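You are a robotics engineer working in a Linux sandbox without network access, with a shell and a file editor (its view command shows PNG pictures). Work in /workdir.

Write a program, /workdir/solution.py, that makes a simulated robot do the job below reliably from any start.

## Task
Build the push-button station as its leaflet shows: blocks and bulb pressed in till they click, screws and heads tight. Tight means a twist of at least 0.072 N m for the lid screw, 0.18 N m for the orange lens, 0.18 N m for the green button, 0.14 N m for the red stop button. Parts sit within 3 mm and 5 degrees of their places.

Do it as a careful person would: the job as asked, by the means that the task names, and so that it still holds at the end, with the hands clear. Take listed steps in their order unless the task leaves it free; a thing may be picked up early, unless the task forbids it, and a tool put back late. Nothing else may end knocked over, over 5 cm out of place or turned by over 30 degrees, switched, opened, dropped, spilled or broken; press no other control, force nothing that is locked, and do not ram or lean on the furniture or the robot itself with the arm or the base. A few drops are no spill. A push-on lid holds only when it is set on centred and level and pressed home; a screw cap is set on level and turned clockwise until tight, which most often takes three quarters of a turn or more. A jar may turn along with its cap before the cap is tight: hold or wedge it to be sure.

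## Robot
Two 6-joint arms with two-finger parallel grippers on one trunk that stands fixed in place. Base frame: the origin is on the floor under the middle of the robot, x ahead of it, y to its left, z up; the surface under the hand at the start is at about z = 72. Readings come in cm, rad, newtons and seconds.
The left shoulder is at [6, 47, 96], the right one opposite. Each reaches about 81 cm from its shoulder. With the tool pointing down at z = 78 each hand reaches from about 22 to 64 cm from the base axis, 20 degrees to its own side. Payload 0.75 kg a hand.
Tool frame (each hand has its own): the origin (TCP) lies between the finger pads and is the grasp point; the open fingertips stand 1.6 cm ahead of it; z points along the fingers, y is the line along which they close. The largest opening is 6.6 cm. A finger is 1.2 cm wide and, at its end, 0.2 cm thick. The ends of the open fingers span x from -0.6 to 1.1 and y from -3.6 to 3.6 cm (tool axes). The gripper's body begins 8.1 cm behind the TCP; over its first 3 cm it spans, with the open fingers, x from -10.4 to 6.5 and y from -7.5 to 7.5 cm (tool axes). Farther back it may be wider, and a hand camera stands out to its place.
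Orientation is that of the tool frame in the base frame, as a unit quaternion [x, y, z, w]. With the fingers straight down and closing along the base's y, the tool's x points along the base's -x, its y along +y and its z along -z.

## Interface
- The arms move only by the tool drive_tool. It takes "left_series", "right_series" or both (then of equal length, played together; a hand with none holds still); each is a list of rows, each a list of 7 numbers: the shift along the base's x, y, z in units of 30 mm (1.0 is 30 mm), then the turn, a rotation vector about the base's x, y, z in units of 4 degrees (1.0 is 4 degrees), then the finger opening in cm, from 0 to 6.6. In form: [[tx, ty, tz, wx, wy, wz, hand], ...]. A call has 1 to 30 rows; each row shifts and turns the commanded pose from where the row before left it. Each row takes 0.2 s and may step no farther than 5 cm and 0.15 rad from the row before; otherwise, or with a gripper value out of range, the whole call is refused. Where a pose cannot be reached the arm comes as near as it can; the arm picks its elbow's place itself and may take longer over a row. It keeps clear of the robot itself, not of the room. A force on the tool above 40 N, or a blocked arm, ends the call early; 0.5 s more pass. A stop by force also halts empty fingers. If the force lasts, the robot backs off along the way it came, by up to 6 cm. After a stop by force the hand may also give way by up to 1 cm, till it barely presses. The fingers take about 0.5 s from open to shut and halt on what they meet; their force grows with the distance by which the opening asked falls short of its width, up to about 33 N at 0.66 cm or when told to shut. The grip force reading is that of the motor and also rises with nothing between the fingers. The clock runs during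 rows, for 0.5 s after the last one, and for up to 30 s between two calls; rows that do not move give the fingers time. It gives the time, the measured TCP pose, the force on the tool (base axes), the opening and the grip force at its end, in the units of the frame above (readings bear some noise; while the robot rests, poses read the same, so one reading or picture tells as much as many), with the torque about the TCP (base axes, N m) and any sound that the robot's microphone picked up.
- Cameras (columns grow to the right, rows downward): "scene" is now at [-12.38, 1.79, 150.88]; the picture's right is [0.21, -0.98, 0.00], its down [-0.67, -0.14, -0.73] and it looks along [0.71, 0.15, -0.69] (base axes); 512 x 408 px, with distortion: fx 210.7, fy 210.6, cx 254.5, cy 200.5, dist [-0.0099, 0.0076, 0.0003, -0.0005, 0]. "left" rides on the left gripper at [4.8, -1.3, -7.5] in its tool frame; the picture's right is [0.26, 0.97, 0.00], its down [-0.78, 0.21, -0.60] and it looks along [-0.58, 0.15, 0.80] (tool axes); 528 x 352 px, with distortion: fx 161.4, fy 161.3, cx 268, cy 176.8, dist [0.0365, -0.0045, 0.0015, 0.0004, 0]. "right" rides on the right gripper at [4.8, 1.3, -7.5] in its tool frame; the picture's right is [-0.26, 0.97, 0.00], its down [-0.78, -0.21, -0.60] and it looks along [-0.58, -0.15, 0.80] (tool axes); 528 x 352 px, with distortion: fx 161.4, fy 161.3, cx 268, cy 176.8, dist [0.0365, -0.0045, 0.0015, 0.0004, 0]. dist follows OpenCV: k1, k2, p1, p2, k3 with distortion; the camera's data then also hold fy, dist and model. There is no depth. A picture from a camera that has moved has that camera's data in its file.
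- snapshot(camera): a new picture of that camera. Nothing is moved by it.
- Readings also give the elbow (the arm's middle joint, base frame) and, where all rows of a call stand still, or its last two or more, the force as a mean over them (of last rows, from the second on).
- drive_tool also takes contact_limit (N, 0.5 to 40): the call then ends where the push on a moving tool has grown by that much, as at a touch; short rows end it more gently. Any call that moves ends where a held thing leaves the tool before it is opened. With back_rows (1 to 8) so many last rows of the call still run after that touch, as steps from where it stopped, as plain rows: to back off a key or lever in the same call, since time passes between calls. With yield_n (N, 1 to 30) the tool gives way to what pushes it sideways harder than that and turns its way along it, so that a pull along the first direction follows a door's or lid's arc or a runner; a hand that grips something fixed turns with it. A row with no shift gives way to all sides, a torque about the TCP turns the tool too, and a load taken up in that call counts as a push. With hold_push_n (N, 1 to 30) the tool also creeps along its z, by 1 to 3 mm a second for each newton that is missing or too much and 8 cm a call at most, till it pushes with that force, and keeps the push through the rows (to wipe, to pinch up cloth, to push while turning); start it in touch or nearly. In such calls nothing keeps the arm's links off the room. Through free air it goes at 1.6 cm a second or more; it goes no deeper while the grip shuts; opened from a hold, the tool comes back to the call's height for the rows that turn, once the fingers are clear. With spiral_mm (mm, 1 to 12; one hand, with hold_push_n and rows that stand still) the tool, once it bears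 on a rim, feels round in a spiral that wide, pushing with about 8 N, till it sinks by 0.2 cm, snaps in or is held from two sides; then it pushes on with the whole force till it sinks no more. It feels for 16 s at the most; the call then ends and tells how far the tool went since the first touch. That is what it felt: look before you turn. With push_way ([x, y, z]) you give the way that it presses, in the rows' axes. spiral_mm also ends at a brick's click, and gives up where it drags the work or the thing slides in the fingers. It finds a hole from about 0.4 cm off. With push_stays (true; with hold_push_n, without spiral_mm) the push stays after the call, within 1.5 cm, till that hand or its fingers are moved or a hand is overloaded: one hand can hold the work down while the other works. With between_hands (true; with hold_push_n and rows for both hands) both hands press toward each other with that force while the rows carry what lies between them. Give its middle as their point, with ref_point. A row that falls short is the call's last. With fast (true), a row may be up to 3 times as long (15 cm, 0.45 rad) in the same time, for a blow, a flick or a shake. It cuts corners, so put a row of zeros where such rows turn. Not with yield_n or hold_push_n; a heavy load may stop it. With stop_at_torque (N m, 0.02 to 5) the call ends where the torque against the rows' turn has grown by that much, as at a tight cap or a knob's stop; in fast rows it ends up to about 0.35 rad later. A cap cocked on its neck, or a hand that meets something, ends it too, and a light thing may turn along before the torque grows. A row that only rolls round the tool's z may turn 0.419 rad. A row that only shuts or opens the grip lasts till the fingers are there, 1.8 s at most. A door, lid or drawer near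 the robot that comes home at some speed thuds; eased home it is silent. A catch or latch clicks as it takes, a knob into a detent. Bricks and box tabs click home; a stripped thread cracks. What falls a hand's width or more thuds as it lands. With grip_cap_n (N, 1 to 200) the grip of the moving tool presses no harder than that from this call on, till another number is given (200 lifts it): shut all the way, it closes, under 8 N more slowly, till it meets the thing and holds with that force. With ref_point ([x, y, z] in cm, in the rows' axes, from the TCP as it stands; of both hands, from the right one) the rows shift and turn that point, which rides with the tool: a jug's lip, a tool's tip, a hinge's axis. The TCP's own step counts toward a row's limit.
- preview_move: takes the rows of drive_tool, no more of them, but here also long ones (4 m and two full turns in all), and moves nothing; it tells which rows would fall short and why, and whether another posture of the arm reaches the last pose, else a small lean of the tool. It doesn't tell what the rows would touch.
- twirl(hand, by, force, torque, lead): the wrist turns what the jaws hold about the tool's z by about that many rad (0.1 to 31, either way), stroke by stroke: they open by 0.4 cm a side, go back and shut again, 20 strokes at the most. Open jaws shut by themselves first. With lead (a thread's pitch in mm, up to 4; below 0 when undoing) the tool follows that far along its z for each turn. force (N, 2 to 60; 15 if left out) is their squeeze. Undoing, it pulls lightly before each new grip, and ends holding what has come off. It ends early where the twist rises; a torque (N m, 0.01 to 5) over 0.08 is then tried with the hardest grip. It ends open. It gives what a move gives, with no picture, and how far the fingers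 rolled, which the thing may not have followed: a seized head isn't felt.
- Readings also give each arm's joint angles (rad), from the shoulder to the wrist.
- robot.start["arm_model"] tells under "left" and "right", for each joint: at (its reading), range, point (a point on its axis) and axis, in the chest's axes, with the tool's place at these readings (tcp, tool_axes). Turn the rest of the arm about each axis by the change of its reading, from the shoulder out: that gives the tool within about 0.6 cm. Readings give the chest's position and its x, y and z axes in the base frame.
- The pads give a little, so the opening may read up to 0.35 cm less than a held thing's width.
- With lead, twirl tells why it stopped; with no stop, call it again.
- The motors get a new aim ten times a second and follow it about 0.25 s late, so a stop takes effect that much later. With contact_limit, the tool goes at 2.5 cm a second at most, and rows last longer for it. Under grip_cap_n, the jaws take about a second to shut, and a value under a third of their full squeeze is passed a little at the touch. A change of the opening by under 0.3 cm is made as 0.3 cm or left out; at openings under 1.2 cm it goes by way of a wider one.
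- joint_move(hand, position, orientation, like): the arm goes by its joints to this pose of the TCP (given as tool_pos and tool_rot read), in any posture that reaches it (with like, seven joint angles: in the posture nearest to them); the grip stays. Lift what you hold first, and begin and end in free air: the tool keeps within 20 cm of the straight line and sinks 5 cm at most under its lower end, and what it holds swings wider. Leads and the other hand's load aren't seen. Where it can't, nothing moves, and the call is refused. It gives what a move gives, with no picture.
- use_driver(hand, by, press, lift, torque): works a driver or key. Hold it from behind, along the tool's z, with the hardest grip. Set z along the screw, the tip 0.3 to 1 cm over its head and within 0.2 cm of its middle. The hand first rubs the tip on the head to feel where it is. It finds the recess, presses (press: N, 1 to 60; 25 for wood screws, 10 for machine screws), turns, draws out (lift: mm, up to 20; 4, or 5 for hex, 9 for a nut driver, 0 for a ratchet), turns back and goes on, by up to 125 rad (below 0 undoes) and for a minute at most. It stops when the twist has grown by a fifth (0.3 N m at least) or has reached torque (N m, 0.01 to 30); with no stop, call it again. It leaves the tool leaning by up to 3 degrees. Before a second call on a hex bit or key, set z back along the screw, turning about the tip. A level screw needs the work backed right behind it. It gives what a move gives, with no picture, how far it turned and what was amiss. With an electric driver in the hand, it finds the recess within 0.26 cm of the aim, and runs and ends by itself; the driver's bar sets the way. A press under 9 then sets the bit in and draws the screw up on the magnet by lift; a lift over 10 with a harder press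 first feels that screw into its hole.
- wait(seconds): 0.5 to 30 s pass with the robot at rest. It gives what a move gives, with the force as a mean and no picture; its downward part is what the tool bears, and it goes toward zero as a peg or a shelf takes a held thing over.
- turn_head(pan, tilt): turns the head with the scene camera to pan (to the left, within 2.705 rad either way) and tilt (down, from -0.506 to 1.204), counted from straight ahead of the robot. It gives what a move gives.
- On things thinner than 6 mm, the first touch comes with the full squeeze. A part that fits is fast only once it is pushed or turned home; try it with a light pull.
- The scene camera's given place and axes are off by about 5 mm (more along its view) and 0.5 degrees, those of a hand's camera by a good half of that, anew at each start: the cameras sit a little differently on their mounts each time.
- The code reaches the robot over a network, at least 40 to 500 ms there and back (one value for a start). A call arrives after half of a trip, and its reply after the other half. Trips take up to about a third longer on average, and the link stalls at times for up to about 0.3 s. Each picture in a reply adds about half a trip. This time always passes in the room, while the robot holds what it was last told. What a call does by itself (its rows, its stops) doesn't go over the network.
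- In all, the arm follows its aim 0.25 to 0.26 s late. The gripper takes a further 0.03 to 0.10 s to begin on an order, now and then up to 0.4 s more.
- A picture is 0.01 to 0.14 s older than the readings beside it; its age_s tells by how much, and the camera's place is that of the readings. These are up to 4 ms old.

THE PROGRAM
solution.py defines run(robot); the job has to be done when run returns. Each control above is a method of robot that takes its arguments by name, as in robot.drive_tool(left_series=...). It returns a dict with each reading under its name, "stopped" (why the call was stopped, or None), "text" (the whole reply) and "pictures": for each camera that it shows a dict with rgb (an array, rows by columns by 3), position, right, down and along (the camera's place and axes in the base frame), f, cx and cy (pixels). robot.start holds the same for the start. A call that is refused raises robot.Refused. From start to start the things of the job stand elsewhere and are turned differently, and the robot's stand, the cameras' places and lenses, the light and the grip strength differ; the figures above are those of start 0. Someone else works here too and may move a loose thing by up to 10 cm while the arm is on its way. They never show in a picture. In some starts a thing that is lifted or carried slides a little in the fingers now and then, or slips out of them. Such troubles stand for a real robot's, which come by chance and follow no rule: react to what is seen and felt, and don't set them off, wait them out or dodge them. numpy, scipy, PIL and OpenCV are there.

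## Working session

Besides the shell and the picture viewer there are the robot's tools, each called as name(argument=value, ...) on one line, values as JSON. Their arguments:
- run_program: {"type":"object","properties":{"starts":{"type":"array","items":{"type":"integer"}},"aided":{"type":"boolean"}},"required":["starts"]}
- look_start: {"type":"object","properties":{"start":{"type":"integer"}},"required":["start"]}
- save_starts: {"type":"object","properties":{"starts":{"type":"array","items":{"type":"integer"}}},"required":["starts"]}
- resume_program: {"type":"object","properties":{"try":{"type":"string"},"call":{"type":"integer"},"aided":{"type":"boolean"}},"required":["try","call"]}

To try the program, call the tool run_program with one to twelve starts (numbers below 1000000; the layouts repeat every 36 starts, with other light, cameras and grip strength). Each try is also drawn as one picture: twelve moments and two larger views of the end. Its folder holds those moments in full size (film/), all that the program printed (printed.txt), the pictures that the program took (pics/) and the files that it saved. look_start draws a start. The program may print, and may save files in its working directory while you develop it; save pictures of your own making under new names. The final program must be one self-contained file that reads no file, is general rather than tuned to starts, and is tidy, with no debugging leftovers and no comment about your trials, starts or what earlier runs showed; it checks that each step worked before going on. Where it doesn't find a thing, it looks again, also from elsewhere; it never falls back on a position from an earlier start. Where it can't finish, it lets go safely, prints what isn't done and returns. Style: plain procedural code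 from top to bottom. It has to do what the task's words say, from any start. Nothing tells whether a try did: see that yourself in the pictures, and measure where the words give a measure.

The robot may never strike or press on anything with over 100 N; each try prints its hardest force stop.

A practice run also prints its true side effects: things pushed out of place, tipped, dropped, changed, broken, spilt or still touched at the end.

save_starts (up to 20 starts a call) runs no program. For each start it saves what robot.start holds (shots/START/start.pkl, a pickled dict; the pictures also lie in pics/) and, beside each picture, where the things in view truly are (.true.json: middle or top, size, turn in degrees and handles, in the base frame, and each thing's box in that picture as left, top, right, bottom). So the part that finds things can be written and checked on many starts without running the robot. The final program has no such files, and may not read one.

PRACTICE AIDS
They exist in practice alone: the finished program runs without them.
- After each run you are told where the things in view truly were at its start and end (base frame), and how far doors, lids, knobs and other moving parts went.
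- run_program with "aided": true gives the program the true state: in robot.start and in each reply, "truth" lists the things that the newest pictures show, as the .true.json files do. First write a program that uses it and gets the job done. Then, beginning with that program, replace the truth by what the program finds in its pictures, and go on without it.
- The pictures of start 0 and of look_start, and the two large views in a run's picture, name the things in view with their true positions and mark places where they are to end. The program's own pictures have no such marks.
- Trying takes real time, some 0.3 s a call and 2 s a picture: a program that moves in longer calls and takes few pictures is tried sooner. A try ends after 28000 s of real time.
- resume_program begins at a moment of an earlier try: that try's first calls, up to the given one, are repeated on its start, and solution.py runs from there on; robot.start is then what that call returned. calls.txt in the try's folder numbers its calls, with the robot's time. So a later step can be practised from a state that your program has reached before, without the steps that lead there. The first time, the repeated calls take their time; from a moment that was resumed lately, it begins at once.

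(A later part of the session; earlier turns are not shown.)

```bash
cd /workdir && cat src/87_station.py src/88_driver.py src/90_run.py; cat dev/devrun.py dev/ed.py dev/t.sh
```

```text
# ---------------------------------------------------------------- moving the station

HAUL_LEAD = np.array([2.5, 2.5, 0, 0, 0, 0.2])


def lane(start, end, margin):
    """The room that the case sweeps as it slides between two poses."""
    corners = filler((-5.5 - margin, 5.5 + margin), (-11.5 - margin, 11.5 + margin), (-1, 3))["solids"][0][0]
    return hull(np.vstack([apply(start, corners), apply(end, corners)]))


def within(shape, points):
    return any(((points @ planes[:, :3].T + planes[:, 3]).max(1) < 0).any() for _, planes in shape["solids"])


def in_the_way(cell):
    swept = moved(join(*cell["lanes"]), cell["poses"]["board"])
    return [name for name, T in cell["poses"].items() if name in KIT and name not in cell["fitted"]
            and screw_hole(cell, name, T[:3, 3]) is None and within(swept, apply(T, PARTS[name]["corners"]))]


def plan_route(cell):
    """The case's poses on the board on its way round the screws' holder, to where the right hand can stand upright over it."""
    board = cell["poses"]["board"]
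    stops = [shift((-8.3, y, 0)) for y in range(-1, -25, -1)]
    near = [T for T in stops if np.linalg.norm((apply(board @ T, SCREW_SPAN * Y) - shoulder("right"))[:2]) < 53]
    return {"home": inverse(board) @ cell["poses"]["case"], "corner": stops[0], "berth": (near or stops[-1:])[0]}


def clear_route(cell):
    """Puts aside the parts that lie on the case's way."""
    search(cell, survey(cell))
    route = cell["route"] = plan_route(cell)
    cell["lanes"] = [lane(route["corner"], route[end], 2) for end in ("home", "berth")]
    debug("berth", cell, route["berth"][:3, 3], in_the_way(cell))
    for name in in_the_way(cell):
        locate(cell, name)
        if name in in_the_way(cell):
            put_aside(cell, name)
    cell["lanes"] = []


def haul(cell, arm, goal):
    """Slides what the hand grips in short stretches, first into line with its goal, and keeps it from straying."""
    start, command, lead = tool_pose(arm), np.zeros(6), np.zeros(6)
    way = difference(goal, start) * (HAUL_LEAD > 0)
    axis = max(np.c_[cell["poses"]["board"][:3, :2].T, np.zeros((2, 3))], key=lambda axis: abs(axis @ way))
    for left in [*np.linspace(axis @ way, 0, int(abs(axis @ way) / 1.5) + 2)[1:], 0, 0, 0]:
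        wanted = way - left * axis
        before, command = command, wanted + lead
        follow(cell, arm, [readings_for(arm, nudge(start, step)) for step in np.linspace(before, command, 5)[1:]], push=4 * Z)
        miss = difference(nudge(start, wanted), tool_pose(arm))
        lead = np.clip(lead + 0.7 * miss, -HAUL_LEAD, HAUL_LEAD)
        debug("slide", cell, left, miss, lead, arm["force"], tool_pose(arm)[2, 3] - goal[2, 3])
        if left == 0 and hypot(*miss[:2]) < 0.5:
            return


def slide_case(cell, stop):
    """Takes the case by one end and slides it to a stop of its route."""
    start, goal, grips = cell["poses"]["case"], cell["poses"]["board"] @ cell["route"][stop], grips_of(STATION)
    way = difference(goal, start)
    if hypot(*way[:2]) < 1.5 and abs(way[5]) < radians(6):
        return
    path = np.array([nudge(start, share * way) for share in np.linspace(0, 1, 5)])
    room = relief(cell, ["case", *cell["fitted"]])
    outward = np.where(grips[0][:, 1, 3] * grips[0][:, 1, 2] < -1, grips[2], np.inf)
    costs = np.array([holding_costs(arm, room, path, grips).mean(0) + outward for arm in cell["arms"].values()])
    if not np.isfinite(costs.min()):
        raise Setback("the case is out of reach")
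    hand, best = np.unravel_index(costs.argmin(), costs.shape)
    arm, hold = list(cell["arms"].values())[hand], grips[0][best]
    make_way(cell, arm)
    travel(cell, arm, start @ hold @ shift(-7 * Z), 6.6)
    start = sight_station(cell, photograph(cell, arm))
    T = start @ hold
    align(cell, arm, T @ shift(-5 * Z), TIPS, 0.1, -T[:3, 2])
    lower(cell, arm, TIPS, apply(T, TIPS), -T[:3, 2], 0.8)
    grip(cell, arm)
    debug("casegrip", cell, arm["hand"], costs.min(), arm["gap"], T[:3, 2], difference(tool_pose(arm), T))
    if abs(arm["gap"] - 5.8) > 0.35 or tool_pose(arm)[2, 3] > T[2, 3] + 0.7:
        raise Setback("the case was not gripped")
    hold = inverse(start) @ tool_pose(arm)
    haul(cell, arm, goal @ hold)
    relax(cell, arm)
    T = tool_pose(arm)
    move_station(cell, T @ inverse(hold))
    set_fingers(cell, arm, 6.6, 3)
    shift_command(cell, arm, [-k * T[:3, 2] for k in range(1, 8)])
    view, board = photograph(cell, arm), cell["poses"]["board"]
    starts, others = [shift(k * unit(way[:3])) @ board for k in (0, 0.5, 1)], solids_about(cell, ["board"])
    fits = [fit([view], BOARD, T, lying_near(T, 0.5, 1), (6, 3, 2), others) for T in starts]
    cell["poses"]["board"] = levelled(best_fit(fits)[0], BOARD_TOP)
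    off = difference(sight_station(cell, view), goal)
    debug("slid", cell, off, difference(cell["poses"]["board"], board))
    if hypot(*off[:2]) > 1.8 or abs(off[5]) > radians(8):
        raise Setback("the case did not slide to its place")
# ---------------------------------------------------------------- the screwdriver

def pivot(turn):
    """A turn about the spot between the pads, in the tool's frame."""
    return pose(rot(turn), PADS) @ shift(-PADS)


def turn_between(a, b):
    """The least turn that takes one direction to another."""
    return unit(np.cross(a, b) + 1e-9 * Y) * acos(np.clip(unit(a) @ unit(b), -1, 1))


def swing_driver(cell, arm, way):
    """Stands the screwdriver on its point and swings the hand round the handle, till it points a given way in the fingers."""
    for count in range(6):
        point = arm["in hand"][:3, 3]
        turn = turn_between(way, point)
        debug("slant", cell, turn, arm["in hand"][:3, 2], point, arm["gap"])
        if np.linalg.norm(turn) < (0.06 if count == 0 else 0.008 * count + 0.015):
            return
        swings = np.array([pivot(part) for part in np.linspace(0, turn + 0.03 * unit(turn), int(np.linalg.norm(turn) / 0.05) + 4)])
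        arcs = np.array([standing(*spot, yaw) @ inverse(arm["in hand"]) @ swings
                         for spot in free_spots(cell, relief(cell), 2) for yaw in np.radians(range(0, 360, 15))])
        start = arcs[posture_cost(readings_for(arm, arcs)).sum(1).argmin(), 0]
        travel(cell, arm, shift(4 * Z) @ start)
        align(cell, arm, shift(Z) @ start, point, 0.3)
        lower(cell, arm, point, apply(start, point) - Z)
        debug("stood", cell, apply(tool_pose(arm), point) - apply(start, point), apply(start, point), arm["force"])
        start = tool_pose(arm)
        drive(cell, arm, [arm["aim"]] * 2, grip_cap_n=12)
        follow(cell, arm, readings_for(arm, start @ swings), push=-8 * Z)
        drive(cell, arm, [arm["aim"]] * 2, grip_cap_n=200)
        debug("swung", cell, arm["force"], difference(tool_pose(arm), start @ swings[-1]))
        swung = turn_between(point, apply(inverse(tool_pose(arm)) @ start, point))
        guesses = [pivot(share * swung) @ arm["in hand"] for share in (1, 0.75, 0.5, 0.25, 0)]
        arm["as gripped"] = arm["in hand"] = guesses[0]
        lift(cell, arm, 4)
        look_at_hand(cell, arm, guesses[1:])
    raise Setback("the screwdriver did not turn in the fingers")


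def take_driver(cell):
    """Picks the screwdriver up at a slant, with the fingers toward its point."""
    name, grips, arm = "screwdriver", grips_of(DRIVER), cell["arms"]["right"]
    if "driver's rest" in cell:
        put_driver_back(cell)
    else:
        locate(cell, name)
    poses = np.array(alike(DRIVER, cell["poses"][name]))
    slants = np.array([turn_between(Z, inverse(G)[:3, 3])[1] for G in grips[0]])
    costs = holding_costs(arm, relief(cell, [name]), poses, grips) + np.where(slants > 0, slants, np.inf)
    if not np.isfinite(costs.min()):
        raise Setback("the screwdriver is out of reach")
    start, best = np.unravel_index(costs.argmin(), costs.shape)
    debug("drivergrip", cell, costs.min(), slants[best])
    cell.setdefault("driver's rest", (poses[start], inverse(grips[0][best])[:3, 3]))
    pick(cell, name, {"arm": arm, "from": poses[start], "grip": grips[0][best], "width": grips[1][best]})
    return arm


def set_on(cell, arm, T, point, force):
    """Brings a point of the tool onto its place at T by the shoulder alone, so that it cannot stray, and presses it down."""
    _, axes, points = arm_chain(arm["hand"], readings_for(arm, T))
    rise = np.cross(apply(T, point) - points[1], axes[1])
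    miss = align(cell, arm, shift(0.7 * unit(rise)) @ T, point, 0.05, unit(rise))
    dip = np.eye(6)[1] * ((1.3 + miss @ unit(rise)) / np.linalg.norm(rise) + FRICTION[1] * (1 - arm["play"][1]))
    send(cell, arm, np.linspace(arm["aim"], arm["aim"] + dip, 7)[1:])
    debug("seton", cell, apply(tool_pose(arm), point) - apply(T, point), arm["force"], point, miss - (miss @ unit(rise)) * unit(rise))
    send(cell, arm, [arm["aim"] + bearing(arm, -k * force * Z) for k in (0.5, 1)])
    debug("pressed", cell, apply(tool_pose(arm), point) - apply(T, point), arm["force"])


def sight_point(cell, arm, case):
    """Where the screwdriver's point is in the hand that holds it near the case. Only the other hand can see it well."""
    viewer, T, views = other_arm(cell, arm), held_pose(arm), []
    for swing, roll in ((-28, 110), (-24, -70), (-8, -95)):
        travel(cell, viewer, viewpoint(cell, viewer, T[:3, 3] - 10 * Z, 14, 50, swing, roll), 6.6)
        view = photograph(cell, viewer)
        seen, found = station_in(cell, view)
        if found > 0.35:
            views.append({**view, "camera": case @ inverse(seen) @ view["camera"]})
    park(cell, viewer)
    if len(views) < 2:
        return arm["in hand"][:3, 3]
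    starts = [shift((x, y, 0)) @ T for x, y in product((-0.25, 0, 0.25), repeat=2)]
    seen, found, _ = best_fit([fit(views, detail(SCREWDRIVER, 0, 13), T, near_pose(T, 0.2, 1), (4, 3, 2, 2)) for T in starts])
    debug("point", cell, views[0], detail(SCREWDRIVER, 0, 13), seen, found, difference(seen, T), T, dump=views)
    return apply(inverse(tool_pose(arm)), (seen if found > 0.4 else T)[:3, 3])


def twist_screw(cell, arm, name, offset):
    """Sets the screwdriver on a screw and turns it. Returns whether it has twice met a twist well past what is asked."""
    swing_driver(cell, arm, Z)
    hold, needed = (name, SCREW_LENGTH + 0.25, -2.8), THREADS[name][0]
    travel(cell, arm, shift(3 * Z) @ upright_tool(arm, cell["poses"]["case"], *hold, arm["in hand"][:3, 3]))
    view, held = look_at_hand(cell, arm)
    if not held or arm["in hand"][2, 3] < 15.8:
        raise Setback("the screwdriver has slid in the fingers")
    case = sight_station(cell, view)
    point = sight_point(cell, arm, case)
    T = shift((*offset, 0)) @ upright_tool(arm, case, *hold, point)
    set_on(cell, arm, T, point, 8)
    turned = turn_wrist(cell, arm, [0.14] * 35, 1.5 * needed, point)
    debug("turned", cell, name, 1.5 * needed, turned, arm["moment"][2], arm["force"], apply(tool_pose(arm), point) - apply(T, point), spy=arm)
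    if turned < np.inf:
        send(cell, arm, [arm["q"] + sag(arm["hand"], arm["q"]) + bearing(arm, -16 * Z)] * 2)
        debug("again", cell, apply(tool_pose(arm), point) - apply(T, point), arm["force"], arm["moment"][2])
        turned = turn_wrist(cell, arm, [0.07] * 10, 1.8 * needed, point)
        debug("confirm", cell, name, 1.8 * needed, turned, arm["moment"][2], arm["force"], apply(tool_pose(arm), point) - apply(T, point), spy=arm)
    glide(cell, arm, shift(3 * Z) @ tool_pose(arm))
    return turned < np.inf


def drive_screw(cell, arm, name):
    """Feels round for a screw's recess, till the screw is tight."""
    if not any(twist_screw(cell, arm, name, offset) for offset in spiral(0.06, 24)):
        raise Setback(f"the {name} did not get tight")


def lay_driver_down(cell, arm):
    rest, way = cell["driver's rest"]
    swing_driver(cell, arm, way)
    put_down(cell, arm, rest)


def drive_screws(cell):
    arm = take_driver(cell)
    for name in SCREWS:
        drive_screw(cell, arm, name)
    lay_driver_down(cell, arm)
    for name in SCREWS:
        if not sits_well(cell, arm, name, cell["fitted"][name], 0.05):
            raise Setback(f"the {name} is not screwed right down")


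def put_driver_back(cell):
    """Sees to it that the screwdriver lies as it lay."""
    name, rest = "screwdriver", cell["driver's rest"][0]
    for _ in range(3):
        locate(cell, name)
        if np.linalg.norm(middle_of(cell, name) - apply(rest, DRIVER["middle"])) < 3 and cell["poses"][name][:3, 2] @ rest[:3, 2] > 0.95:
            return
        put_down(cell, *fetch(cell, name, [rest]))
    raise Setback("the screwdriver did not stay in its place")
# ---------------------------------------------------------------- the job

def list_steps():
    """The steps of the job in the leaflet's order, each as its wording, its action and the action's arguments."""
    steps = [(f"fit the {name}", install, name) for name in SNAPS + ["lid"]]
    steps += [("clear the case's way", clear_route), ("pull the case near", slide_case, "corner"),
              ("slide the case to the right", slide_case, "berth")]
    steps += [(f"set the {screw} in", install, screw) for screw in SCREWS]
    steps += [(f"turn the {screw} in", run_down, screw) for screw in SCREWS]
    steps += [("tighten the screws", drive_screws), ("put the screwdriver back", put_driver_back)]
    steps += [(f"fit the {plate}", install, plate) for plate in PLATES]
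    steps += [(f"screw the {head} on tight", mount_head, head, plate) for head, plate in zip(HEADS, PLATES)]
    return steps + [("slide the case to the middle", slide_case, "corner"), ("push the case back", slide_case, "home")]


def free_hands(cell):
    """Lays aside what the hands hold and lifts them clear."""
    for arm in cell["arms"].values():
        if arm["holds"] and arm["gap"] > 0.2:
            lift(cell, arm, 4)
            look_at_hand(cell, arm)
            if arm["holds"] == "screwdriver" and "driver's rest" in cell:
                lay_driver_down(cell, arm)
            else:
                lay_aside(cell, arm)
        elif tool_pose(arm)[2, 3] < BOARD_TOP + 15:
            set_fingers(cell, arm, max(arm["opening"], arm["gap"] + 1), 3)
            lift(cell, arm, 6)
        arm["holds"] = None


def attempt(cell, action, *arguments, tries=6):
    """Does something, beginning it anew after a setback. Returns whether it worked."""
    for count in range(tries):
        for arm in cell["arms"].values():
            arm["shunned"] = [*arm["shunned"], tool_pose(arm)] if count else []
        try:
            if count:
                free_hands(cell)
            if count > 1 or cell["lost"]:
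                search(cell, survey(cell))
                cell["lost"] = False
            action(cell, *arguments)
            return True
        except (Setback, cell["robot"].Refused) as trouble:
            print(f"Setback: {trouble}")
            debug("SETBACK", cell, trouble)
    return False


def stand_clear(cell):
    free_hands(cell)
    for arm in cell["arms"].values():
        park(cell, arm)


def new_cell(robot):
    cell = {"robot": robot, "arms": {hand: new_arm(hand) for hand in SIDE}, "poses": {}, "fitted": {}, "done": [],
            "leads": {}, "clicks": 0, "clicked": [], "lanes": [], "lost": True}
    take_readings(cell, robot.start)
    return cell


def run(robot):
    cell, steps = new_cell(robot), list_steps()
    while steps and attempt(cell, *steps[0][1:]):
        steps.pop(0)
    if len(steps) > 2 and "route" in cell and attempt(cell, free_hands):
        if all(attempt(cell, *step[1:]) for step in steps[-2:]):
            del steps[-2:]
    attempt(cell, stand_clear)
    for step in steps:
        print(f"Not done: {step[0]}")
"dev harness: logs calls, keeps views"
import base
from base import *
T0=os.times().elapsed
class Spy:
    def __init__(s,robot,n=0): s._r=robot; s.Refused=robot.Refused; s.start=robot.start; s.truth={}; s.f=open('trace.txt','w'); s.n=n; s.clock=0; s.note(robot.start); s.last=robot.start
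    def note(s,r):
        for t in r.get('truth',[]): s.truth[t['name']+(str(round(t['centre'][1])) if t['name']=='lid screw' else '')]=t
        s.clock=r.get('clock',s.clock)
    def __getattr__(s,name):
        def call(**kw):
            s.n+=1
            try: r=getattr(s._r,name)(**kw)
            except s.Refused as e: s.log('REFUSED',name,e); raise
            s.note(r); s.last=r
            notes=[l for l in r['text'].split('\n') if l and not l.startswith(('clock','left_','right_','chest','head pan','left joints','right joints','taken','truth'))]
            if notes or r.get('stopped'): s.log('NOTE',name,r.get('stopped'),notes)
            return r
        return call
    def log(s,*a): print(f'[{s.n} {s.clock:.0f}s]',*[round(float(x),3) if isinstance(x,(float,np.floating)) else x for x in a],file=s.f,flush=True)
def slim(v): return {k:x for k,x in v.items() if k not in('tone','tints','open')}
def debug(tag,cell,*a,dump=None,spy=None):
    r=cell['robot']
    if spy and 'truth' in r.start:
        r.snapshot(camera=spy['hand']); spot=cell['poses'][a[0]][:3,3]
        a=(*a,[(t['centre'][2],t['yaw']-r.truth['station case']['yaw']) for t in r.last['truth'] if np.linalg.norm((t['centre']-spot)[:2])<2.5 and t['name'][-4:]==a[0][-4:]])
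    if a and isinstance(a[0],dict) and 'rgb' in a[0]:
        os.makedirs('dbg',exist_ok=True); v,sh,T=a[:3]; a=a[3:]
        px=project(v,apply(T,sh['edges'][:,:3]))[0].clip(0,(528,352)); c=(px.min(0)+px.max(0))/2; h=int(np.ptp(px,axis=0).max()/2+14)
        im=draw(v,[(sh,T)],sc=max(1,round(200/h)),crop=(c,h)); im=cv2.resize(im,(360,360),interpolation=cv2.INTER_AREA)
        cv2.putText(im,f'{r.n} {tag}',(4,14),0,0.5,(0,255,255),1); cv2.imwrite(f'dbg/{r.n:04d}_{tag}.png',im)
        pickle.dump((slim(v),T),open(f'dbg/{r.n:04d}_{tag}.pkl','wb'))
    if dump: os.makedirs('dbg',exist_ok=True); pickle.dump(([slim(v) for v in dump],{k:v for k,v in cell.items() if k!='robot'},a,r.truth),open(f'dbg/{r.n:04d}_{tag}_all.pkl','wb'))
    r.log(tag,*a)
base.debug=debug
def checkpoint(cell,tag=''):
    r=cell['robot']; os.makedirs('ck',exist_ok=True); pickle.dump({k:v for k,v in cell.items() if k!='robot'},open(f'ck/{r.n}.pkl','wb')); r.log('CHECKPOINT',tag,'cpu %.0f real %.0f'%(time.process_time(),os.times().elapsed-T0))
base.checkpoint=checkpoint
def begin(robot,ck=None):
    if robot.start['clock']>0:
        start=os.getcwd().split('_')[-1]; best=None
        for f in sorted(glob.glob(f'/workdir/runs/*_{start}/ck/*.pkl')):
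            run=os.path.dirname(os.path.dirname(f)); n=int(os.path.basename(f)[:-4])
            if not os.path.exists(run+'/calls.txt'): continue
            t=[float(l.split()[1]) for l in open(run+'/calls.txt') if l.split()[0]==str(n)]
            if t and (best is None or abs(t[0]-robot.start['clock'])<=best[0]): best=(abs(t[0]-robot.start['clock']),f,n)
        cell=pickle.load(open(best[1],'rb')); cell['robot']=Spy(robot,best[2]); cell['robot'].log('RESUMED',best); return cell
    return new_cell(Spy(robot))
def whole(robot,steps=None,upto=None,tries=3,step=None):
    cell=begin(robot)
    if step is not None: cell['step']=step
    steps=steps or list_steps(); cell.setdefault('step',0); base.print=lambda *a:None
    while cell['step']<len(steps[:upto]):
        w,*a=steps[cell['step']]; checkpoint(cell,w)
        if not attempt(cell,*a,tries=tries): print('FAILED',w); debug('FAILED',cell,w); break
        cell['step']+=1
    attempt(cell,stand_clear,tries=2); checkpoint(cell,'end'); return cell
def start_no(): return int(os.getcwd().split('start')[-1].split('_')[0])
def inject(names,share=0.5):
    "opens the fingers part way through the first travel with each of these parts"
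    names=list(names); real=base.travel
    def travel(cell,arm,T,opening=None):
        if arm['holds'] in names:
            names.remove(arm['holds']); S=tool_pose(arm); real(cell,arm,nudge(S,share*difference(T,S)))
            gap=arm['gap']; set_fingers(cell,arm,gap+1.5,3); set_fingers(cell,arm,0,3); debug('INJECTED',cell,arm['holds'],held_pose(arm)[:3,3])
            raise Setback('injected drop')
        real(cell,arm,T,opening)
    base.travel=travel
def midway(robot,lost=True):
    "a resume between checkpoints"
    cell=begin(robot); take_readings(cell,robot.start); cell['lost']=lost
    for arm in cell['arms'].values(): arm.update(aim=arm['q'].copy(),synced=False,opening=arm['gap'])
    globals()['begin']=lambda r:cell
    return cell
import re,glob
def _f(a):
    fs=[f for f in sorted(glob.glob('/workdir/src/*.py')) if a in open(f).read()]; assert len(fs)==1,(a,fs); return fs[0]
def sub(a,b):
    f=_f(a); s=open(f).read(); assert s.count(a)==1,(a,s.count(a)); open(f,'w').write(s.replace(a,b))
def fn(name,new):
    f=_f('\ndef '+name+'('); s=open(f).read(); i=s.index('\ndef '+name+'(')+1; j=i+re.search(r'\n\n\n(?=\S)|\Z',s[i:]).start()
    open(f,'w').write((s[:i]+new.strip('\n')+s[j:] if new else s[:i]+s[j:].lstrip('\n')).rstrip('\n')+'\n')
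#!/bin/bash
# t.sh run [pattern] [width]
grep -E "${2:-.}" /workdir/runs/$1/trace.txt | grep -vE "None \[.stops so far[^,]*, the hardest at [0-9]+ N.\]$" | sed -E "s/; the commanded pose is now the measured one//g; s/stopped in row [0-9]+ \((left|right) hand\)://g; s/ +/ /g; s/\[ /[/g; s/ \]/]/g; s/([ [-])0\./\1./g; s/, ' it sank.*//; s/NOTE drive_tool (None )?//" | cut -c1-${3:-170}
```

```bash
cd /workdir && cat src/50_survey.py; ls runs | tail -15; cat dev/base.py dev/p1.py dev/m.py
```

```text
# ---------------------------------------------------------------- survey and calibration

def pointing(hand, place, tilt, swing=0.0, roll=0.0):
    """A tool pose whose fingers lean by tilt, away from the shoulder and then swung aside (degrees)."""
    x, y = (np.asarray(place) - shoulder(hand))[:2]
    swing = radians(swing) * SIDE[hand]
    return pose(rot_z(atan2(y, x) + swing) @ rot_y(-radians(tilt)) @ DOWN @ rot_z(swing + radians(roll) * SIDE[hand]), place)


def viewpoint(cell, arm, spot, ahead, tilt=0.0, swing=0.0, roll=0.0):
    """A tool pose that points at a spot from a distance; it leans or stands back as far as reach and room ask."""
    room, cloud = relief(cell)["wide"], np.vstack([finger_points(6.6), BODY_POINTS])
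    for _ in range(60):
        T = pointing(arm["hand"], spot, tilt, swing, roll) @ shift(-ahead * Z)
        q = readings_for(arm, T)
        if q[2] < 0.6 or q[1] > 1.15:
            tilt, swing, ahead = min(tilt + 3, 50), 0.9 * swing, ahead + (tilt == 50)
        elif q[4] < 0.35:
            tilt -= 3
        elif clearance(room, T, cloud) < 1.5:
            ahead += 1
        else:
            break
    return T


def park(cell, arm):
    T = pointing(arm["hand"], (38, 46 * SIDE[arm["hand"]], 100), 10)
    if np.linalg.norm(difference(T, tool_pose(arm))[:3]) > 6:
        travel(cell, arm, T)


def other_arm(cell, arm):
    return next(other for other in cell["arms"].values() if other is not arm)


def make_way(cell, arm):
    park(cell, other_arm(cell, arm))


def find_case(view):
    """Roughly where a view from the head shows the case's grey base amid the board's wood."""
    xs, ys = np.meshgrid(np.arange(15, 85, 0.5), np.arange(-45, 45, 0.5), indexing="ij")
    ground = sample(view["rgb"].astype(np.float32), project(view, np.stack([xs, ys, 0 * xs + 74.5], -1))[0]) + 8
    warmth = np.log(ground[..., 0] / ground[..., 2])
    wood = np.where(warmth > np.median(warmth[warmth > 0.3]) + 0.35, 0.25, warmth.clip(0.15, 0.5))
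    guesses = []
    for yaw in np.radians(np.arange(-30, 31, 10)):
        grid = np.abs(np.stack(np.meshgrid(*[np.arange(-16, 16.1, 0.5)] * 2, indexing="ij"), -1) @ rot_z(yaw)[:2, :2])
        inside, around = (grid < (5.5, 11.5)).all(-1), (grid < (8, 14.5)).all(-1)
        around &= ~inside
        score = cv2.filter2D(wood, -1, (around / around.sum() - inside / inside.sum()).astype(np.float32))
        guesses.append((score.max(), standing(xs.flat[score.argmax()], ys.flat[score.argmax()], BOARD_TOP, yaw)))
    return max(guesses, key=lambda guess: guess[0])[1]


def find_leaflet(view, board):
    """Roughly where a view from the head shows the bright leaflet behind the board."""
    edges = LEAFLET["edges"][::2]
    inward = unit(np.cross(edges[:, 6:9], edges[:, 3:6]))
    poses = np.array([board @ standing(x, y, TABLE - BOARD_TOP, radians(yaw))
                      for x, y, yaw in product(range(18, 38), range(-26, 27), range(-24, 25, 4))])
    brightness = view["rgb"].min(2).astype(np.float32)
    inside, outside = (sample(brightness, project(view, apply(poses, edges[:, :3] + k * inward))[0]) for k in (0.8, -0.8))
    return poses[(inside - outside).clip(-30, 60).mean(1).argmax()]


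def find_station(cell):
    """Rough places of the case, the board and the leaflet, from the head's camera."""
    poses = cell["poses"]
    for tilt in (0.9, 1.05, 0.75):
        take_readings(cell, cell["robot"].turn_head(pan=0.0, tilt=tilt))
        view = view_of(cell["robot"].snapshot(camera="scene")["pictures"]["scene"])
        guesses = [find_case(view)] + [poses[name] for name in poses if name == "case"]
        case, case_found, _ = best_fit([fit([view], station_shape(cell), T, lying_near(T, 1, 5), (4, 3, 2)) for T in guesses])
        guesses = [case @ shift(-4 * X)]
        guesses += [poses["board"] @ shift((x, y, 0)) for x, y in product((-3, 0, 3), range(-12, 13, 3)) if "board" in poses]
        board, board_found, _ = best_fit([fit([view], BOARD, T, lying_near(T, 2, 5), (8, 4, 2)) for T in guesses])
        if case_found > 0.3 and board_found > 0.3:
            poses.update(board=levelled(board, BOARD_TOP), leaflet=find_leaflet(view, board))
            move_station(cell, case)
            return
    raise Setback("the case was not found")


def lying_near(T, shift_sd, turn_sd):
    return near_pose(T, (shift_sd, shift_sd, 0.01), (0.05, 0.05, turn_sd))


def survey_poses(cell, arm):
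    """Poses from which a hand sees its side of the bench."""
    side, board = SIDE[arm["hand"]], cell["poses"]["board"]
    stops = [(-12, 38, 20, 0, 0, 0), (2, 40, 20, 0, 0, 60), (15, 35, 20, 10, 0, -20), (15, 20, 19, 10, 0, -30),
             (13, 4, 19, 20, 0, -40), (0, 20, 19, 0, 0, 40), (-13, 20, 19, 0, 0, -30), (-13, 2, 19, 0, 0, -50)]
    return [viewpoint(cell, arm, apply(board, (x, y * side, 0)), *rest) for x, y, *rest in stops]


def calibration_poses(cell, arm):
    """Poses from which a hand sees the case, with its wrist bent and rolled in many ways."""
    side, case = SIDE[arm["hand"]], cell["poses"]["case"]
    stops = [(-7, -4, 11, 35, -60, -60), (-7, 8, 9, 0, 0, -150), (3, 7, 10, 35, 70, -70), (5, -4, 10, 40, 0, 0),
             (-1, 1, 10, 20, 0, 80), (-12, 14, 10, -20, 0, 150)]
    return [viewpoint(cell, arm, apply(case, (x, y * side, 4)), *rest) for x, y, *rest in stops]


def close_poses(cell, arm, spot, without=()):
    """Poses from which a hand sees a spot from near by and from three sides, as free from other things as can be."""
    others, choices = solids_about(cell, without), []
    for turn in (0, 45, -45, 90, -90):
        poses = [viewpoint(cell, arm, spot, 6, tilt, swing - turn, turn - swing) for tilt, swing in ((15, 70), (0, 0), (15, -70))]
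        eyes = [(T @ MOUNT[arm["hand"]])[:3, 3] for T in poses]
        choices.append((sum(hidden(eye, spot + np.array([X, -X, Y, -Y]) + 0.6 * Z, others).sum() for eye in eyes), poses))
        if not choices[-1][0]:
            break
    return min(choices, key=lambda choice: choice[0])[1]


def look_from(cell, arm, poses):
    make_way(cell, arm)
    views = []
    for T in poses:
        travel(cell, arm, T, 6.6)
        views.append(photograph(cell, arm))
    return views


def camera_offset(hand, views):
    """How the camera sits on its mount, from the outline of the open fingers in the mean of several pictures."""
    view = {**views[0], "tone": np.mean([v["tone"] for v in views], axis=0), "camera": MOUNT[hand], "solids": []}
    outline = moved({**fingers(view["gap"]), "solids": []}, inverse(MOUNT[hand]))
    starts = [shift((x, y, z)) @ MOUNT[hand] for x in (-0.3, 0.3) for y in (-0.3, 0.3) for z in (-0.7, 0, 0.7)]
    fits = [fit([view], outline, T, near_pose(MOUNT[hand], 0.5, 0.2), (24, 12, 5, 2)) for T in starts]
    T = best_fit(fits)[0]
    return difference(MOUNT[hand] @ inverse(T) @ MOUNT[hand], MOUNT[hand])


def locate_camera(view, scene):
    """The pose of a camera that may be some degrees off, from the edges of the scene; and the share found."""
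    camera = view["camera"]
    seen = moved(scene, inverse(camera))
    turns = [(0, 0, 0), (1, 1, 1), (1, -1, -1), (-1, 1, -1), (-1, -1, 1)]
    fits = [fit([view], seen, camera @ pose(rot(0.04 * np.array(turn))), near_pose(camera, 1, 5), (14, 8, 4, 2))
            for turn in turns]
    T, found, _ = best_fit(fits)
    return camera @ inverse(T) @ camera, found


def camera_slopes(view, errors):
    """How the camera of a view is nudged by each of its arm's errors."""
    here = camera_at(view["hand"], errors, view["q"])
    return np.stack([difference(camera_at(view["hand"], errors + 1e-5 * axis, view["q"]), here) / 1e-5
                     for axis in np.eye(17)], axis=1)


def calibrate(cell, arm, views):
    """Finds an arm's errors from its pictures of the board and the case."""
    hand, poses = arm["hand"], cell["poses"]
    expected, spread = np.r_[np.zeros(11), camera_offset(hand, views)], np.r_[ERROR_SPREAD[:11], [1e-4] * 6]
    scene = join(moved(BOARD, poses["board"]), moved(station_shape(cell), poses["case"]))
    located = [(view, *locate_camera(place_view(view, expected), scene)) for view in views]
    trust = 1 / np.r_[[0.15] * 3, [0.006] * 3]
    slopes = np.array([camera_slopes(view, expected) * trust[:, None] for view in views])
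    misses = np.array([difference(camera, view["camera"]) * trust for view, camera, _ in located])
    weights = quality = np.array([found ** 4 for _, _, found in located]) / 0.6 ** 4
    for _ in range(8):
        normal = np.einsum("n,nij,nik->jk", weights, slopes, slopes) + np.diag(spread ** -2.0)
        change = np.linalg.solve(normal, np.einsum("n,nij,ni->j", weights, slopes, misses))
        weights = quality / (1 + ((misses - slopes @ change) ** 2).mean(1))
    arm["errors"] = expected + change


def adjust_together(cell, views):
    """Refines both arms' errors and the places of board and case on all edges. Returns the lesser share found."""
    spread = np.r_[ERROR_SPREAD[:11], ERROR_SPREAD[:11], [0.7, 0.7, 0.03] * 2]
    columns = {"left": slice(0, 11), "right": slice(11, 22), "board": slice(22, 25), "case": slice(25, 28)}
    arms, poses, shapes = cell["arms"], cell["poses"], {"board": BOARD, "case": station_shape(cell)}
    for reach in (5, 3, 2, 2):
        evidence = []
        for view in views:
            errors = arms[view["hand"]]["errors"]
            by_errors = camera_slopes(place_view(view, errors), errors)[:, :11]
            for name, shape in shapes.items():
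                slopes, *rest = edge_evidence(view, shape, poses[name], reach)
                lever = np.cross(poses[name][:3, 3] - view["camera"][:3, 3], slopes[:, :3])
                wide = np.zeros((len(slopes), len(spread)))
                wide[:, columns[view["hand"]]] = -np.c_[slopes[:, :3], slopes[:, 3:] + lever] @ by_errors
                wide[:, columns[name]] = slopes[:, [0, 1, 5]]
                evidence.append((wide, *rest))
        known = np.r_[arms["left"]["errors"][:11], arms["right"]["errors"][:11], np.zeros(6)] / spread
        step = best_step(evidence, 3 * known, np.diag(3 / spread), reach)[0]
        for hand, arm in arms.items():
            arm["errors"][:11] += step[columns[hand]]
        for name in shapes:
            poses[name] = nudge(poses[name], np.insert(step[columns[name]], 2, [0, 0, 0]))
    move_station(cell, poses["case"])
    for view in views:
        place_view(view, arms[view["hand"]]["errors"])
    return min(edges_found(views, shape, poses[name]) for name, shape in shapes.items())


def survey(cell):
    """Looks over the whole bench with both hands, to calibrate them and to place the station. Returns the pictures."""
    arms, poses = cell["arms"].values(), cell["poses"]
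    for arm in arms:
        park(cell, arm)
    for afresh, enough in (("case" not in poses, 0.58), (True, 0.52), (True, 0.4)):
        if afresh:
            find_station(cell)
        views = []
        for arm in arms:
            own = look_from(cell, arm, survey_poses(cell, arm) + calibration_poses(cell, arm))
            if afresh:
                calibrate(cell, arm, own)
            park(cell, arm)
            views += own
        found = adjust_together(cell, views)
        debug("survey", cell, found, dump=views)
        if found > enough:
            poses["leaflet"] = fit(views, LEAFLET, poses["leaflet"], lying_near(poses["leaflet"], 1, 3), (12, 6, 3))[0]
            return views
    raise Setback("the arms could not be calibrated")
046_start56
046_start68
047_start44
048_start12
048_start2
048_start37
048_start45
048_start52
048_start54
048_start55
048_start57
048_start58
048_start59
048_start60
048_start68
import glob,os,sys,pickle,time,json
os.environ.setdefault('OPENBLAS_NUM_THREADS','1')
for _f in sorted(glob.glob(os.environ.get('SRC','/workdir/src')+'/*.py')): exec(compile(open(_f).read(),_f,'exec'))
np.set_printoptions(precision=3,suppress=True,linewidth=200)
def rawview(pic):
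    rgb=pic['rgb'].astype(np.float32)
    return dict(rgb=rgb,tone=cv2.GaussianBlur(255*(rgb/255)**2.2,(0,0),0.5),lens=np.array([[pic['f'],0,pic['cx']],[0,pic['fy'],pic['cy']],[0,0,1.]]),dist=np.array(pic['dist'],float),
        camera=pose(Rotation.from_matrix(np.c_[pic['right'],pic['down'],pic['along']]).as_matrix(),pic['position']),solids=[])
def draw(view,items,sc=2,crop=None,text='',flip=True,gamma=0.75):
    "items: (shape,T[,colour[,others]]); crop: (point3d, half)"
    im=(255*(np.clip(view['rgb'][...,::-1],0,255)/255.)**gamma).astype(np.uint8)
    o=np.zeros(2)
    if crop is not None:
        c=project(view,crop[0])[0] if len(crop[0])==3 else np.array(crop[0]); hw=np.ones(2,int)*crop[1]
        o=np.round(c-hw); im=cv2.warpAffine(im,np.float32([[1,0,-o[0]],[0,1,-o[1]]]),tuple(int(k) for k in 2*hw))
    im=cv2.resize(im,None,fx=sc,fy=sc,interpolation=cv2.INTER_CUBIC)
    for it in items:
        sh,T=it[:2]; col=it[2] if len(it)>2 else (255,255,0)
        e=sh['edges'][visible_edges(view,sh,T,it[3] if len(it)>3 else ())]
        if not len(e): continue
        for u in project(view,apply(T,e[:,:3]))[0]:
            u=((u-o)+0.5)*sc-0.5
            cv2.circle(im,(int(round(u[0]*8)),int(round(u[1]*8))),5 if sc<3 else 8,col,-1,cv2.LINE_AA,3)
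    if flip and view['rgb'].shape[0]==352: im=im[::-1,::-1].copy()
    for k,t in enumerate(text.split('\n')): cv2.putText(im,t,(4,14+14*k),0,0.45,(0,255,255),1)
    return im
def grid(ims,cols,out='/workdir/v/a.png'):
    H=max(i.shape[0] for i in ims);W=max(i.shape[1] for i in ims);R=(len(ims)+cols-1)//cols
    o=np.zeros((R*H,cols*W,3),np.uint8)
    for k,i in enumerate(ims): o[k//cols*H:k//cols*H+i.shape[0],k%cols*W:k%cols*W+i.shape[1]]=i
    cv2.imwrite(out,o)
from h1 import *
def lda(run,n,tag):
    vs,cell,a,truth=pickle.load(open(f'/workdir/runs/{run}/dbg/{n:04d}_{tag}_all.pkl','rb'))
    for v in vs: v['tone']=light_of(v['rgb'])
    return vs,cell,a,truth
if __name__=='__main__':
    run,n=sys.argv[1],int(sys.argv[2]); vs,cell,a,truth=lda(run,n,'inspect'); name,spot=a[0],a[2]
    T,sc=recognise(cell,vs,name,spot); print(name,sc,T); cell['poses'][name]=T; p=PARTS[name]
    room=relief(cell,[name]); g=grips_of(p)
    for arm in cell['arms'].values():
        c=holding_costs(arm,room,np.array(alike(p,T)),g); print(arm['hand'],len(g[0]),np.isfinite(c).sum(),c.min())
    im=np.uint8(((room['fine']-72)*60).clip(0,255)); c=((spot[:2]-MAP_CORNER)/MAP_STEP).astype(int)
    im=cv2.resize(im[max(c[0]-50,0):c[0]+50,c[1]-50:c[1]+50][::-1,::-1],(360,360),interpolation=0)
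    grid([draw(v,[(p['shape'],T)],sc=3,crop=(spot,60)) for v in vs]+[np.dstack([im]*3)],4)
import sys,glob,cv2,numpy as np
from base import grid
run=sys.argv[1]; lo,hi=int(sys.argv[2]),int(sys.argv[3]); tags=sys.argv[4].split(',') if len(sys.argv)>4 and sys.argv[4] else None; sz=int(sys.argv[5]) if len(sys.argv)>5 else 300
fs=[f for f in sorted(glob.glob(f'/workdir/runs/{run}/dbg/*.png')) if lo<=int(f.split('/')[-1][:4])<=hi and (not tags or f.split('_')[-1][:-4] in tags)]
grid([cv2.resize(cv2.imread(f),(sz,sz),interpolation=cv2.INTER_AREA) for f in fs[:30]],min(len(fs),1500//sz))
```

```bash
cd /workdir && dev/t.sh 048_start68 . 200 | tail -32; echo; dev/t.sh 048_start12 . 200 | tail -32
```

```text
[1559 2637s] station .586 [.019 -.015 .072 -.007 . .001]
[1559 2637s] check black plate .488 [-.087 -.067 .503 .076 -.254 .008]
[1559 2637s] CHECKPOINT screw the orange lens on tight cpu 93 real 2911
[1565 2650s] station .7 [-.003 -.035 -.034 -.001 -.001 .]
[1565 2650s] station .645 [.015 .041 -.012 .002 -.001 -.001]
[1565 2650s] station .596 [.002 .009 .007 -.001 -.004 -.003]
[1565 2650s] check white plate .796 [.007 -.024 .033 .003 .004 .006]
[1571 2665s] inspect orange lens .572 [35.995 -27.924 74.213]
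[1571 2665s] PLAN orange lens right True 2.96 [-.149 -.086 -.985] [-.125 -.12 -.985]
[1573 2669s] hover .831 [.024 -.017 -.039 . -.006 -.002]
[1579 2677s] grip 2.88 2.96 [-.058 .019 -.007 .002 -.004 -.002]
[1581 2678s] hand .749 [.007 -.031 -.035 .001 .028 .001] 2.88
[1583 2681s] hand .631 [.017 .006 .017 -.007 .004 .] 2.88
[1583 2681s] station .646 [.008 .036 -.008 -.004 -.007 .002]
[1585 2684s] hand .689 [-.404 .018 -.151 .013 -.471 .004] 2.88
[1585 2684s] station .657 [.009 .024 -.02 -.001 -.009 .003]
[1586 2686s] ['right hand out of reach, approached as far as the arm can: row 8 (row 8: joint 2, 5 at its end (1 is at the shoulder); short by .8 cm and .0 rad)']
[1586 2686s] SETBACK the right arm stopped: out of reach
[1587 2687s] ['right hand out of reach, approached as far as the arm can: row 1 (row 1: joint 2, 5 at its end (1 is at the shoulder); short by .5 cm and .0 rad)']
[1587 2687s] SETBACK the right arm stopped: out of reach
[1588 2688s] ['right hand out of reach, approached as far as the arm can: row 1 (row 1: joint 2, 5 at its end (1 is at the shoulder); short by .5 cm and .0 rad)']
[1588 2688s] SETBACK the right arm stopped: out of reach
[1589 2689s] ['right hand out of reach, approached as far as the arm can: row 1 (row 1: joint 2, 5 at its end (1 is at the shoulder); short by .4 cm and .0 rad)']
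[1589 2689s] SETBACK the right arm stopped: out of reach
[1590 2690s] ['right hand out of reach, approached as far as the arm can: row 1 (row 1: joint 2, 5 at its end (1 is at the shoulder); short by .5 cm and .0 rad)']
[1590 2690s] SETBACK the right arm stopped: out of reach
[1590 2690s] FAILED screw the orange lens on tight
[1591 2690s] ['right hand out of reach, approached as far as the arm can: row 1 (row 1: joint 2, 5 at its end (1 is at the shoulder); short by .5 cm and .0 rad)']
[1591 2690s] SETBACK the right arm stopped: out of reach
[1592 2691s] ['right hand out of reach, approached as far as the arm can: row 1 (row 1: joint 2, 5 at its end (1 is at the shoulder); short by .4 cm and .0 rad)']
[1592 2691s] SETBACK the right arm stopped: out of reach
[1592 2691s] CHECKPOINT end cpu 96 real 2961

[1413 2770s] station .709 [-.004 .043 .053 -.002 -.002 -.001]
[1413 2770s] check black plate .575 [-.058 -.014 -.131 .009 .07 .028]
[1413 2770s] CHECKPOINT screw the orange lens on tight cpu 74 real 2926
[1419 2786s] station .778 [-.017 -.053 .033 -.005 -.002 .001]
[1419 2786s] station .775 [.012 .006 .027 -.002 -.003 .002]
[1419 2786s] station .681 [.01 .001 .056 -.003 .001 .004]
[1419 2786s] check white plate .809 [-.007 .009 .04 .003 -.007 -.013]
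[1425 2802s] inspect orange lens .717 [37.737 -36.159 74.228]
[1425 2802s] PLAN orange lens right True 2.96 [-.168 -.051 -.985] [-.124 -.122 -.985]
[1427 2807s] hover .879 [.03 -.007 -.032 .002 -.004 -.007]
[1434 2820s] grip 2.83 2.96 [.06 -.034 .014 .002 -.007 .006]
[1436 2821s] hand .705 [-.008 -.014 .011 .001 .014 -.003] 2.83
[1438 2825s] hand .693 [.006 -.012 -.007 -. -.006 -.] 2.83
[1438 2825s] station .702 [.02 .063 .046 -.004 -.005 .]
[1440 2828s] hand .723 [-.343 .035 -.206 .001 -.465 .004] 2.83
[1440 2828s] station .716 [-.002 .01 .036 -.002 -.005 -.]
[1441 2831s] ['right hand out of reach, approached as far as the arm can: row 4 (row 4: joint 2, 5 at its end (1 is at the shoulder); short by .4 cm and .035 rad)', 'stops so far: 1, the hardest at 40
[1441 2831s] SETBACK the right arm stopped: out of reach
[1442 2832s] ['right hand out of reach, approached as far as the arm can: row 4 (row 4: joint 5 at its end (1 is at the shoulder); short by 1.0 cm and .0 rad)', 'stops so far: 1, the hardest at 40 N']
[1442 2832s] SETBACK the right arm stopped: out of reach
[1443 2834s] ['right hand out of reach, approached as far as the arm can: row 3 (row 3: joint 5 at its end (1 is at the shoulder); short by 1.0 cm and .0 rad)', 'stops so far: 1, the hardest at 40 N']
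[1443 2834s] SETBACK the right arm stopped: out of reach
[1444 2835s] ['right hand out of reach, approached as far as the arm can: row 3 (row 3: joint 5 at its end (1 is at the shoulder); short by 1.0 cm and .0 rad)', 'stops so far: 1, the hardest at 40 N']
[1444 2835s] SETBACK the right arm stopped: out of reach
[1445 2837s] ['right hand out of reach, approached as far as the arm can: row 2 (row 2: joint 5 at its end (1 is at the shoulder); short by .6 cm and .0 rad)', 'stops so far: 1, the hardest at 40 N']
[1445 2837s] SETBACK the right arm stopped: out of reach
[1445 2837s] FAILED screw the orange lens on tight
[1446 2838s] ['right hand out of reach, approached as far as the arm can: row 2 (row 2: joint 5 at its end (1 is at the shoulder); short by .7 cm and .0 rad)', 'stops so far: 1, the hardest at 40 N']
[1446 2838s] SETBACK the right arm stopped: out of reach
[1447 2839s] ['right hand out of reach, approached as far as the arm can: row 2 (row 2: joint 5 at its end (1 is at the shoulder); short by .6 cm and .0 rad)', 'stops so far: 1, the hardest at 40 N']
[1447 2839s] SETBACK the right arm stopped: out of reach
[1447 2839s] CHECKPOINT end cpu 76 real 2989
```

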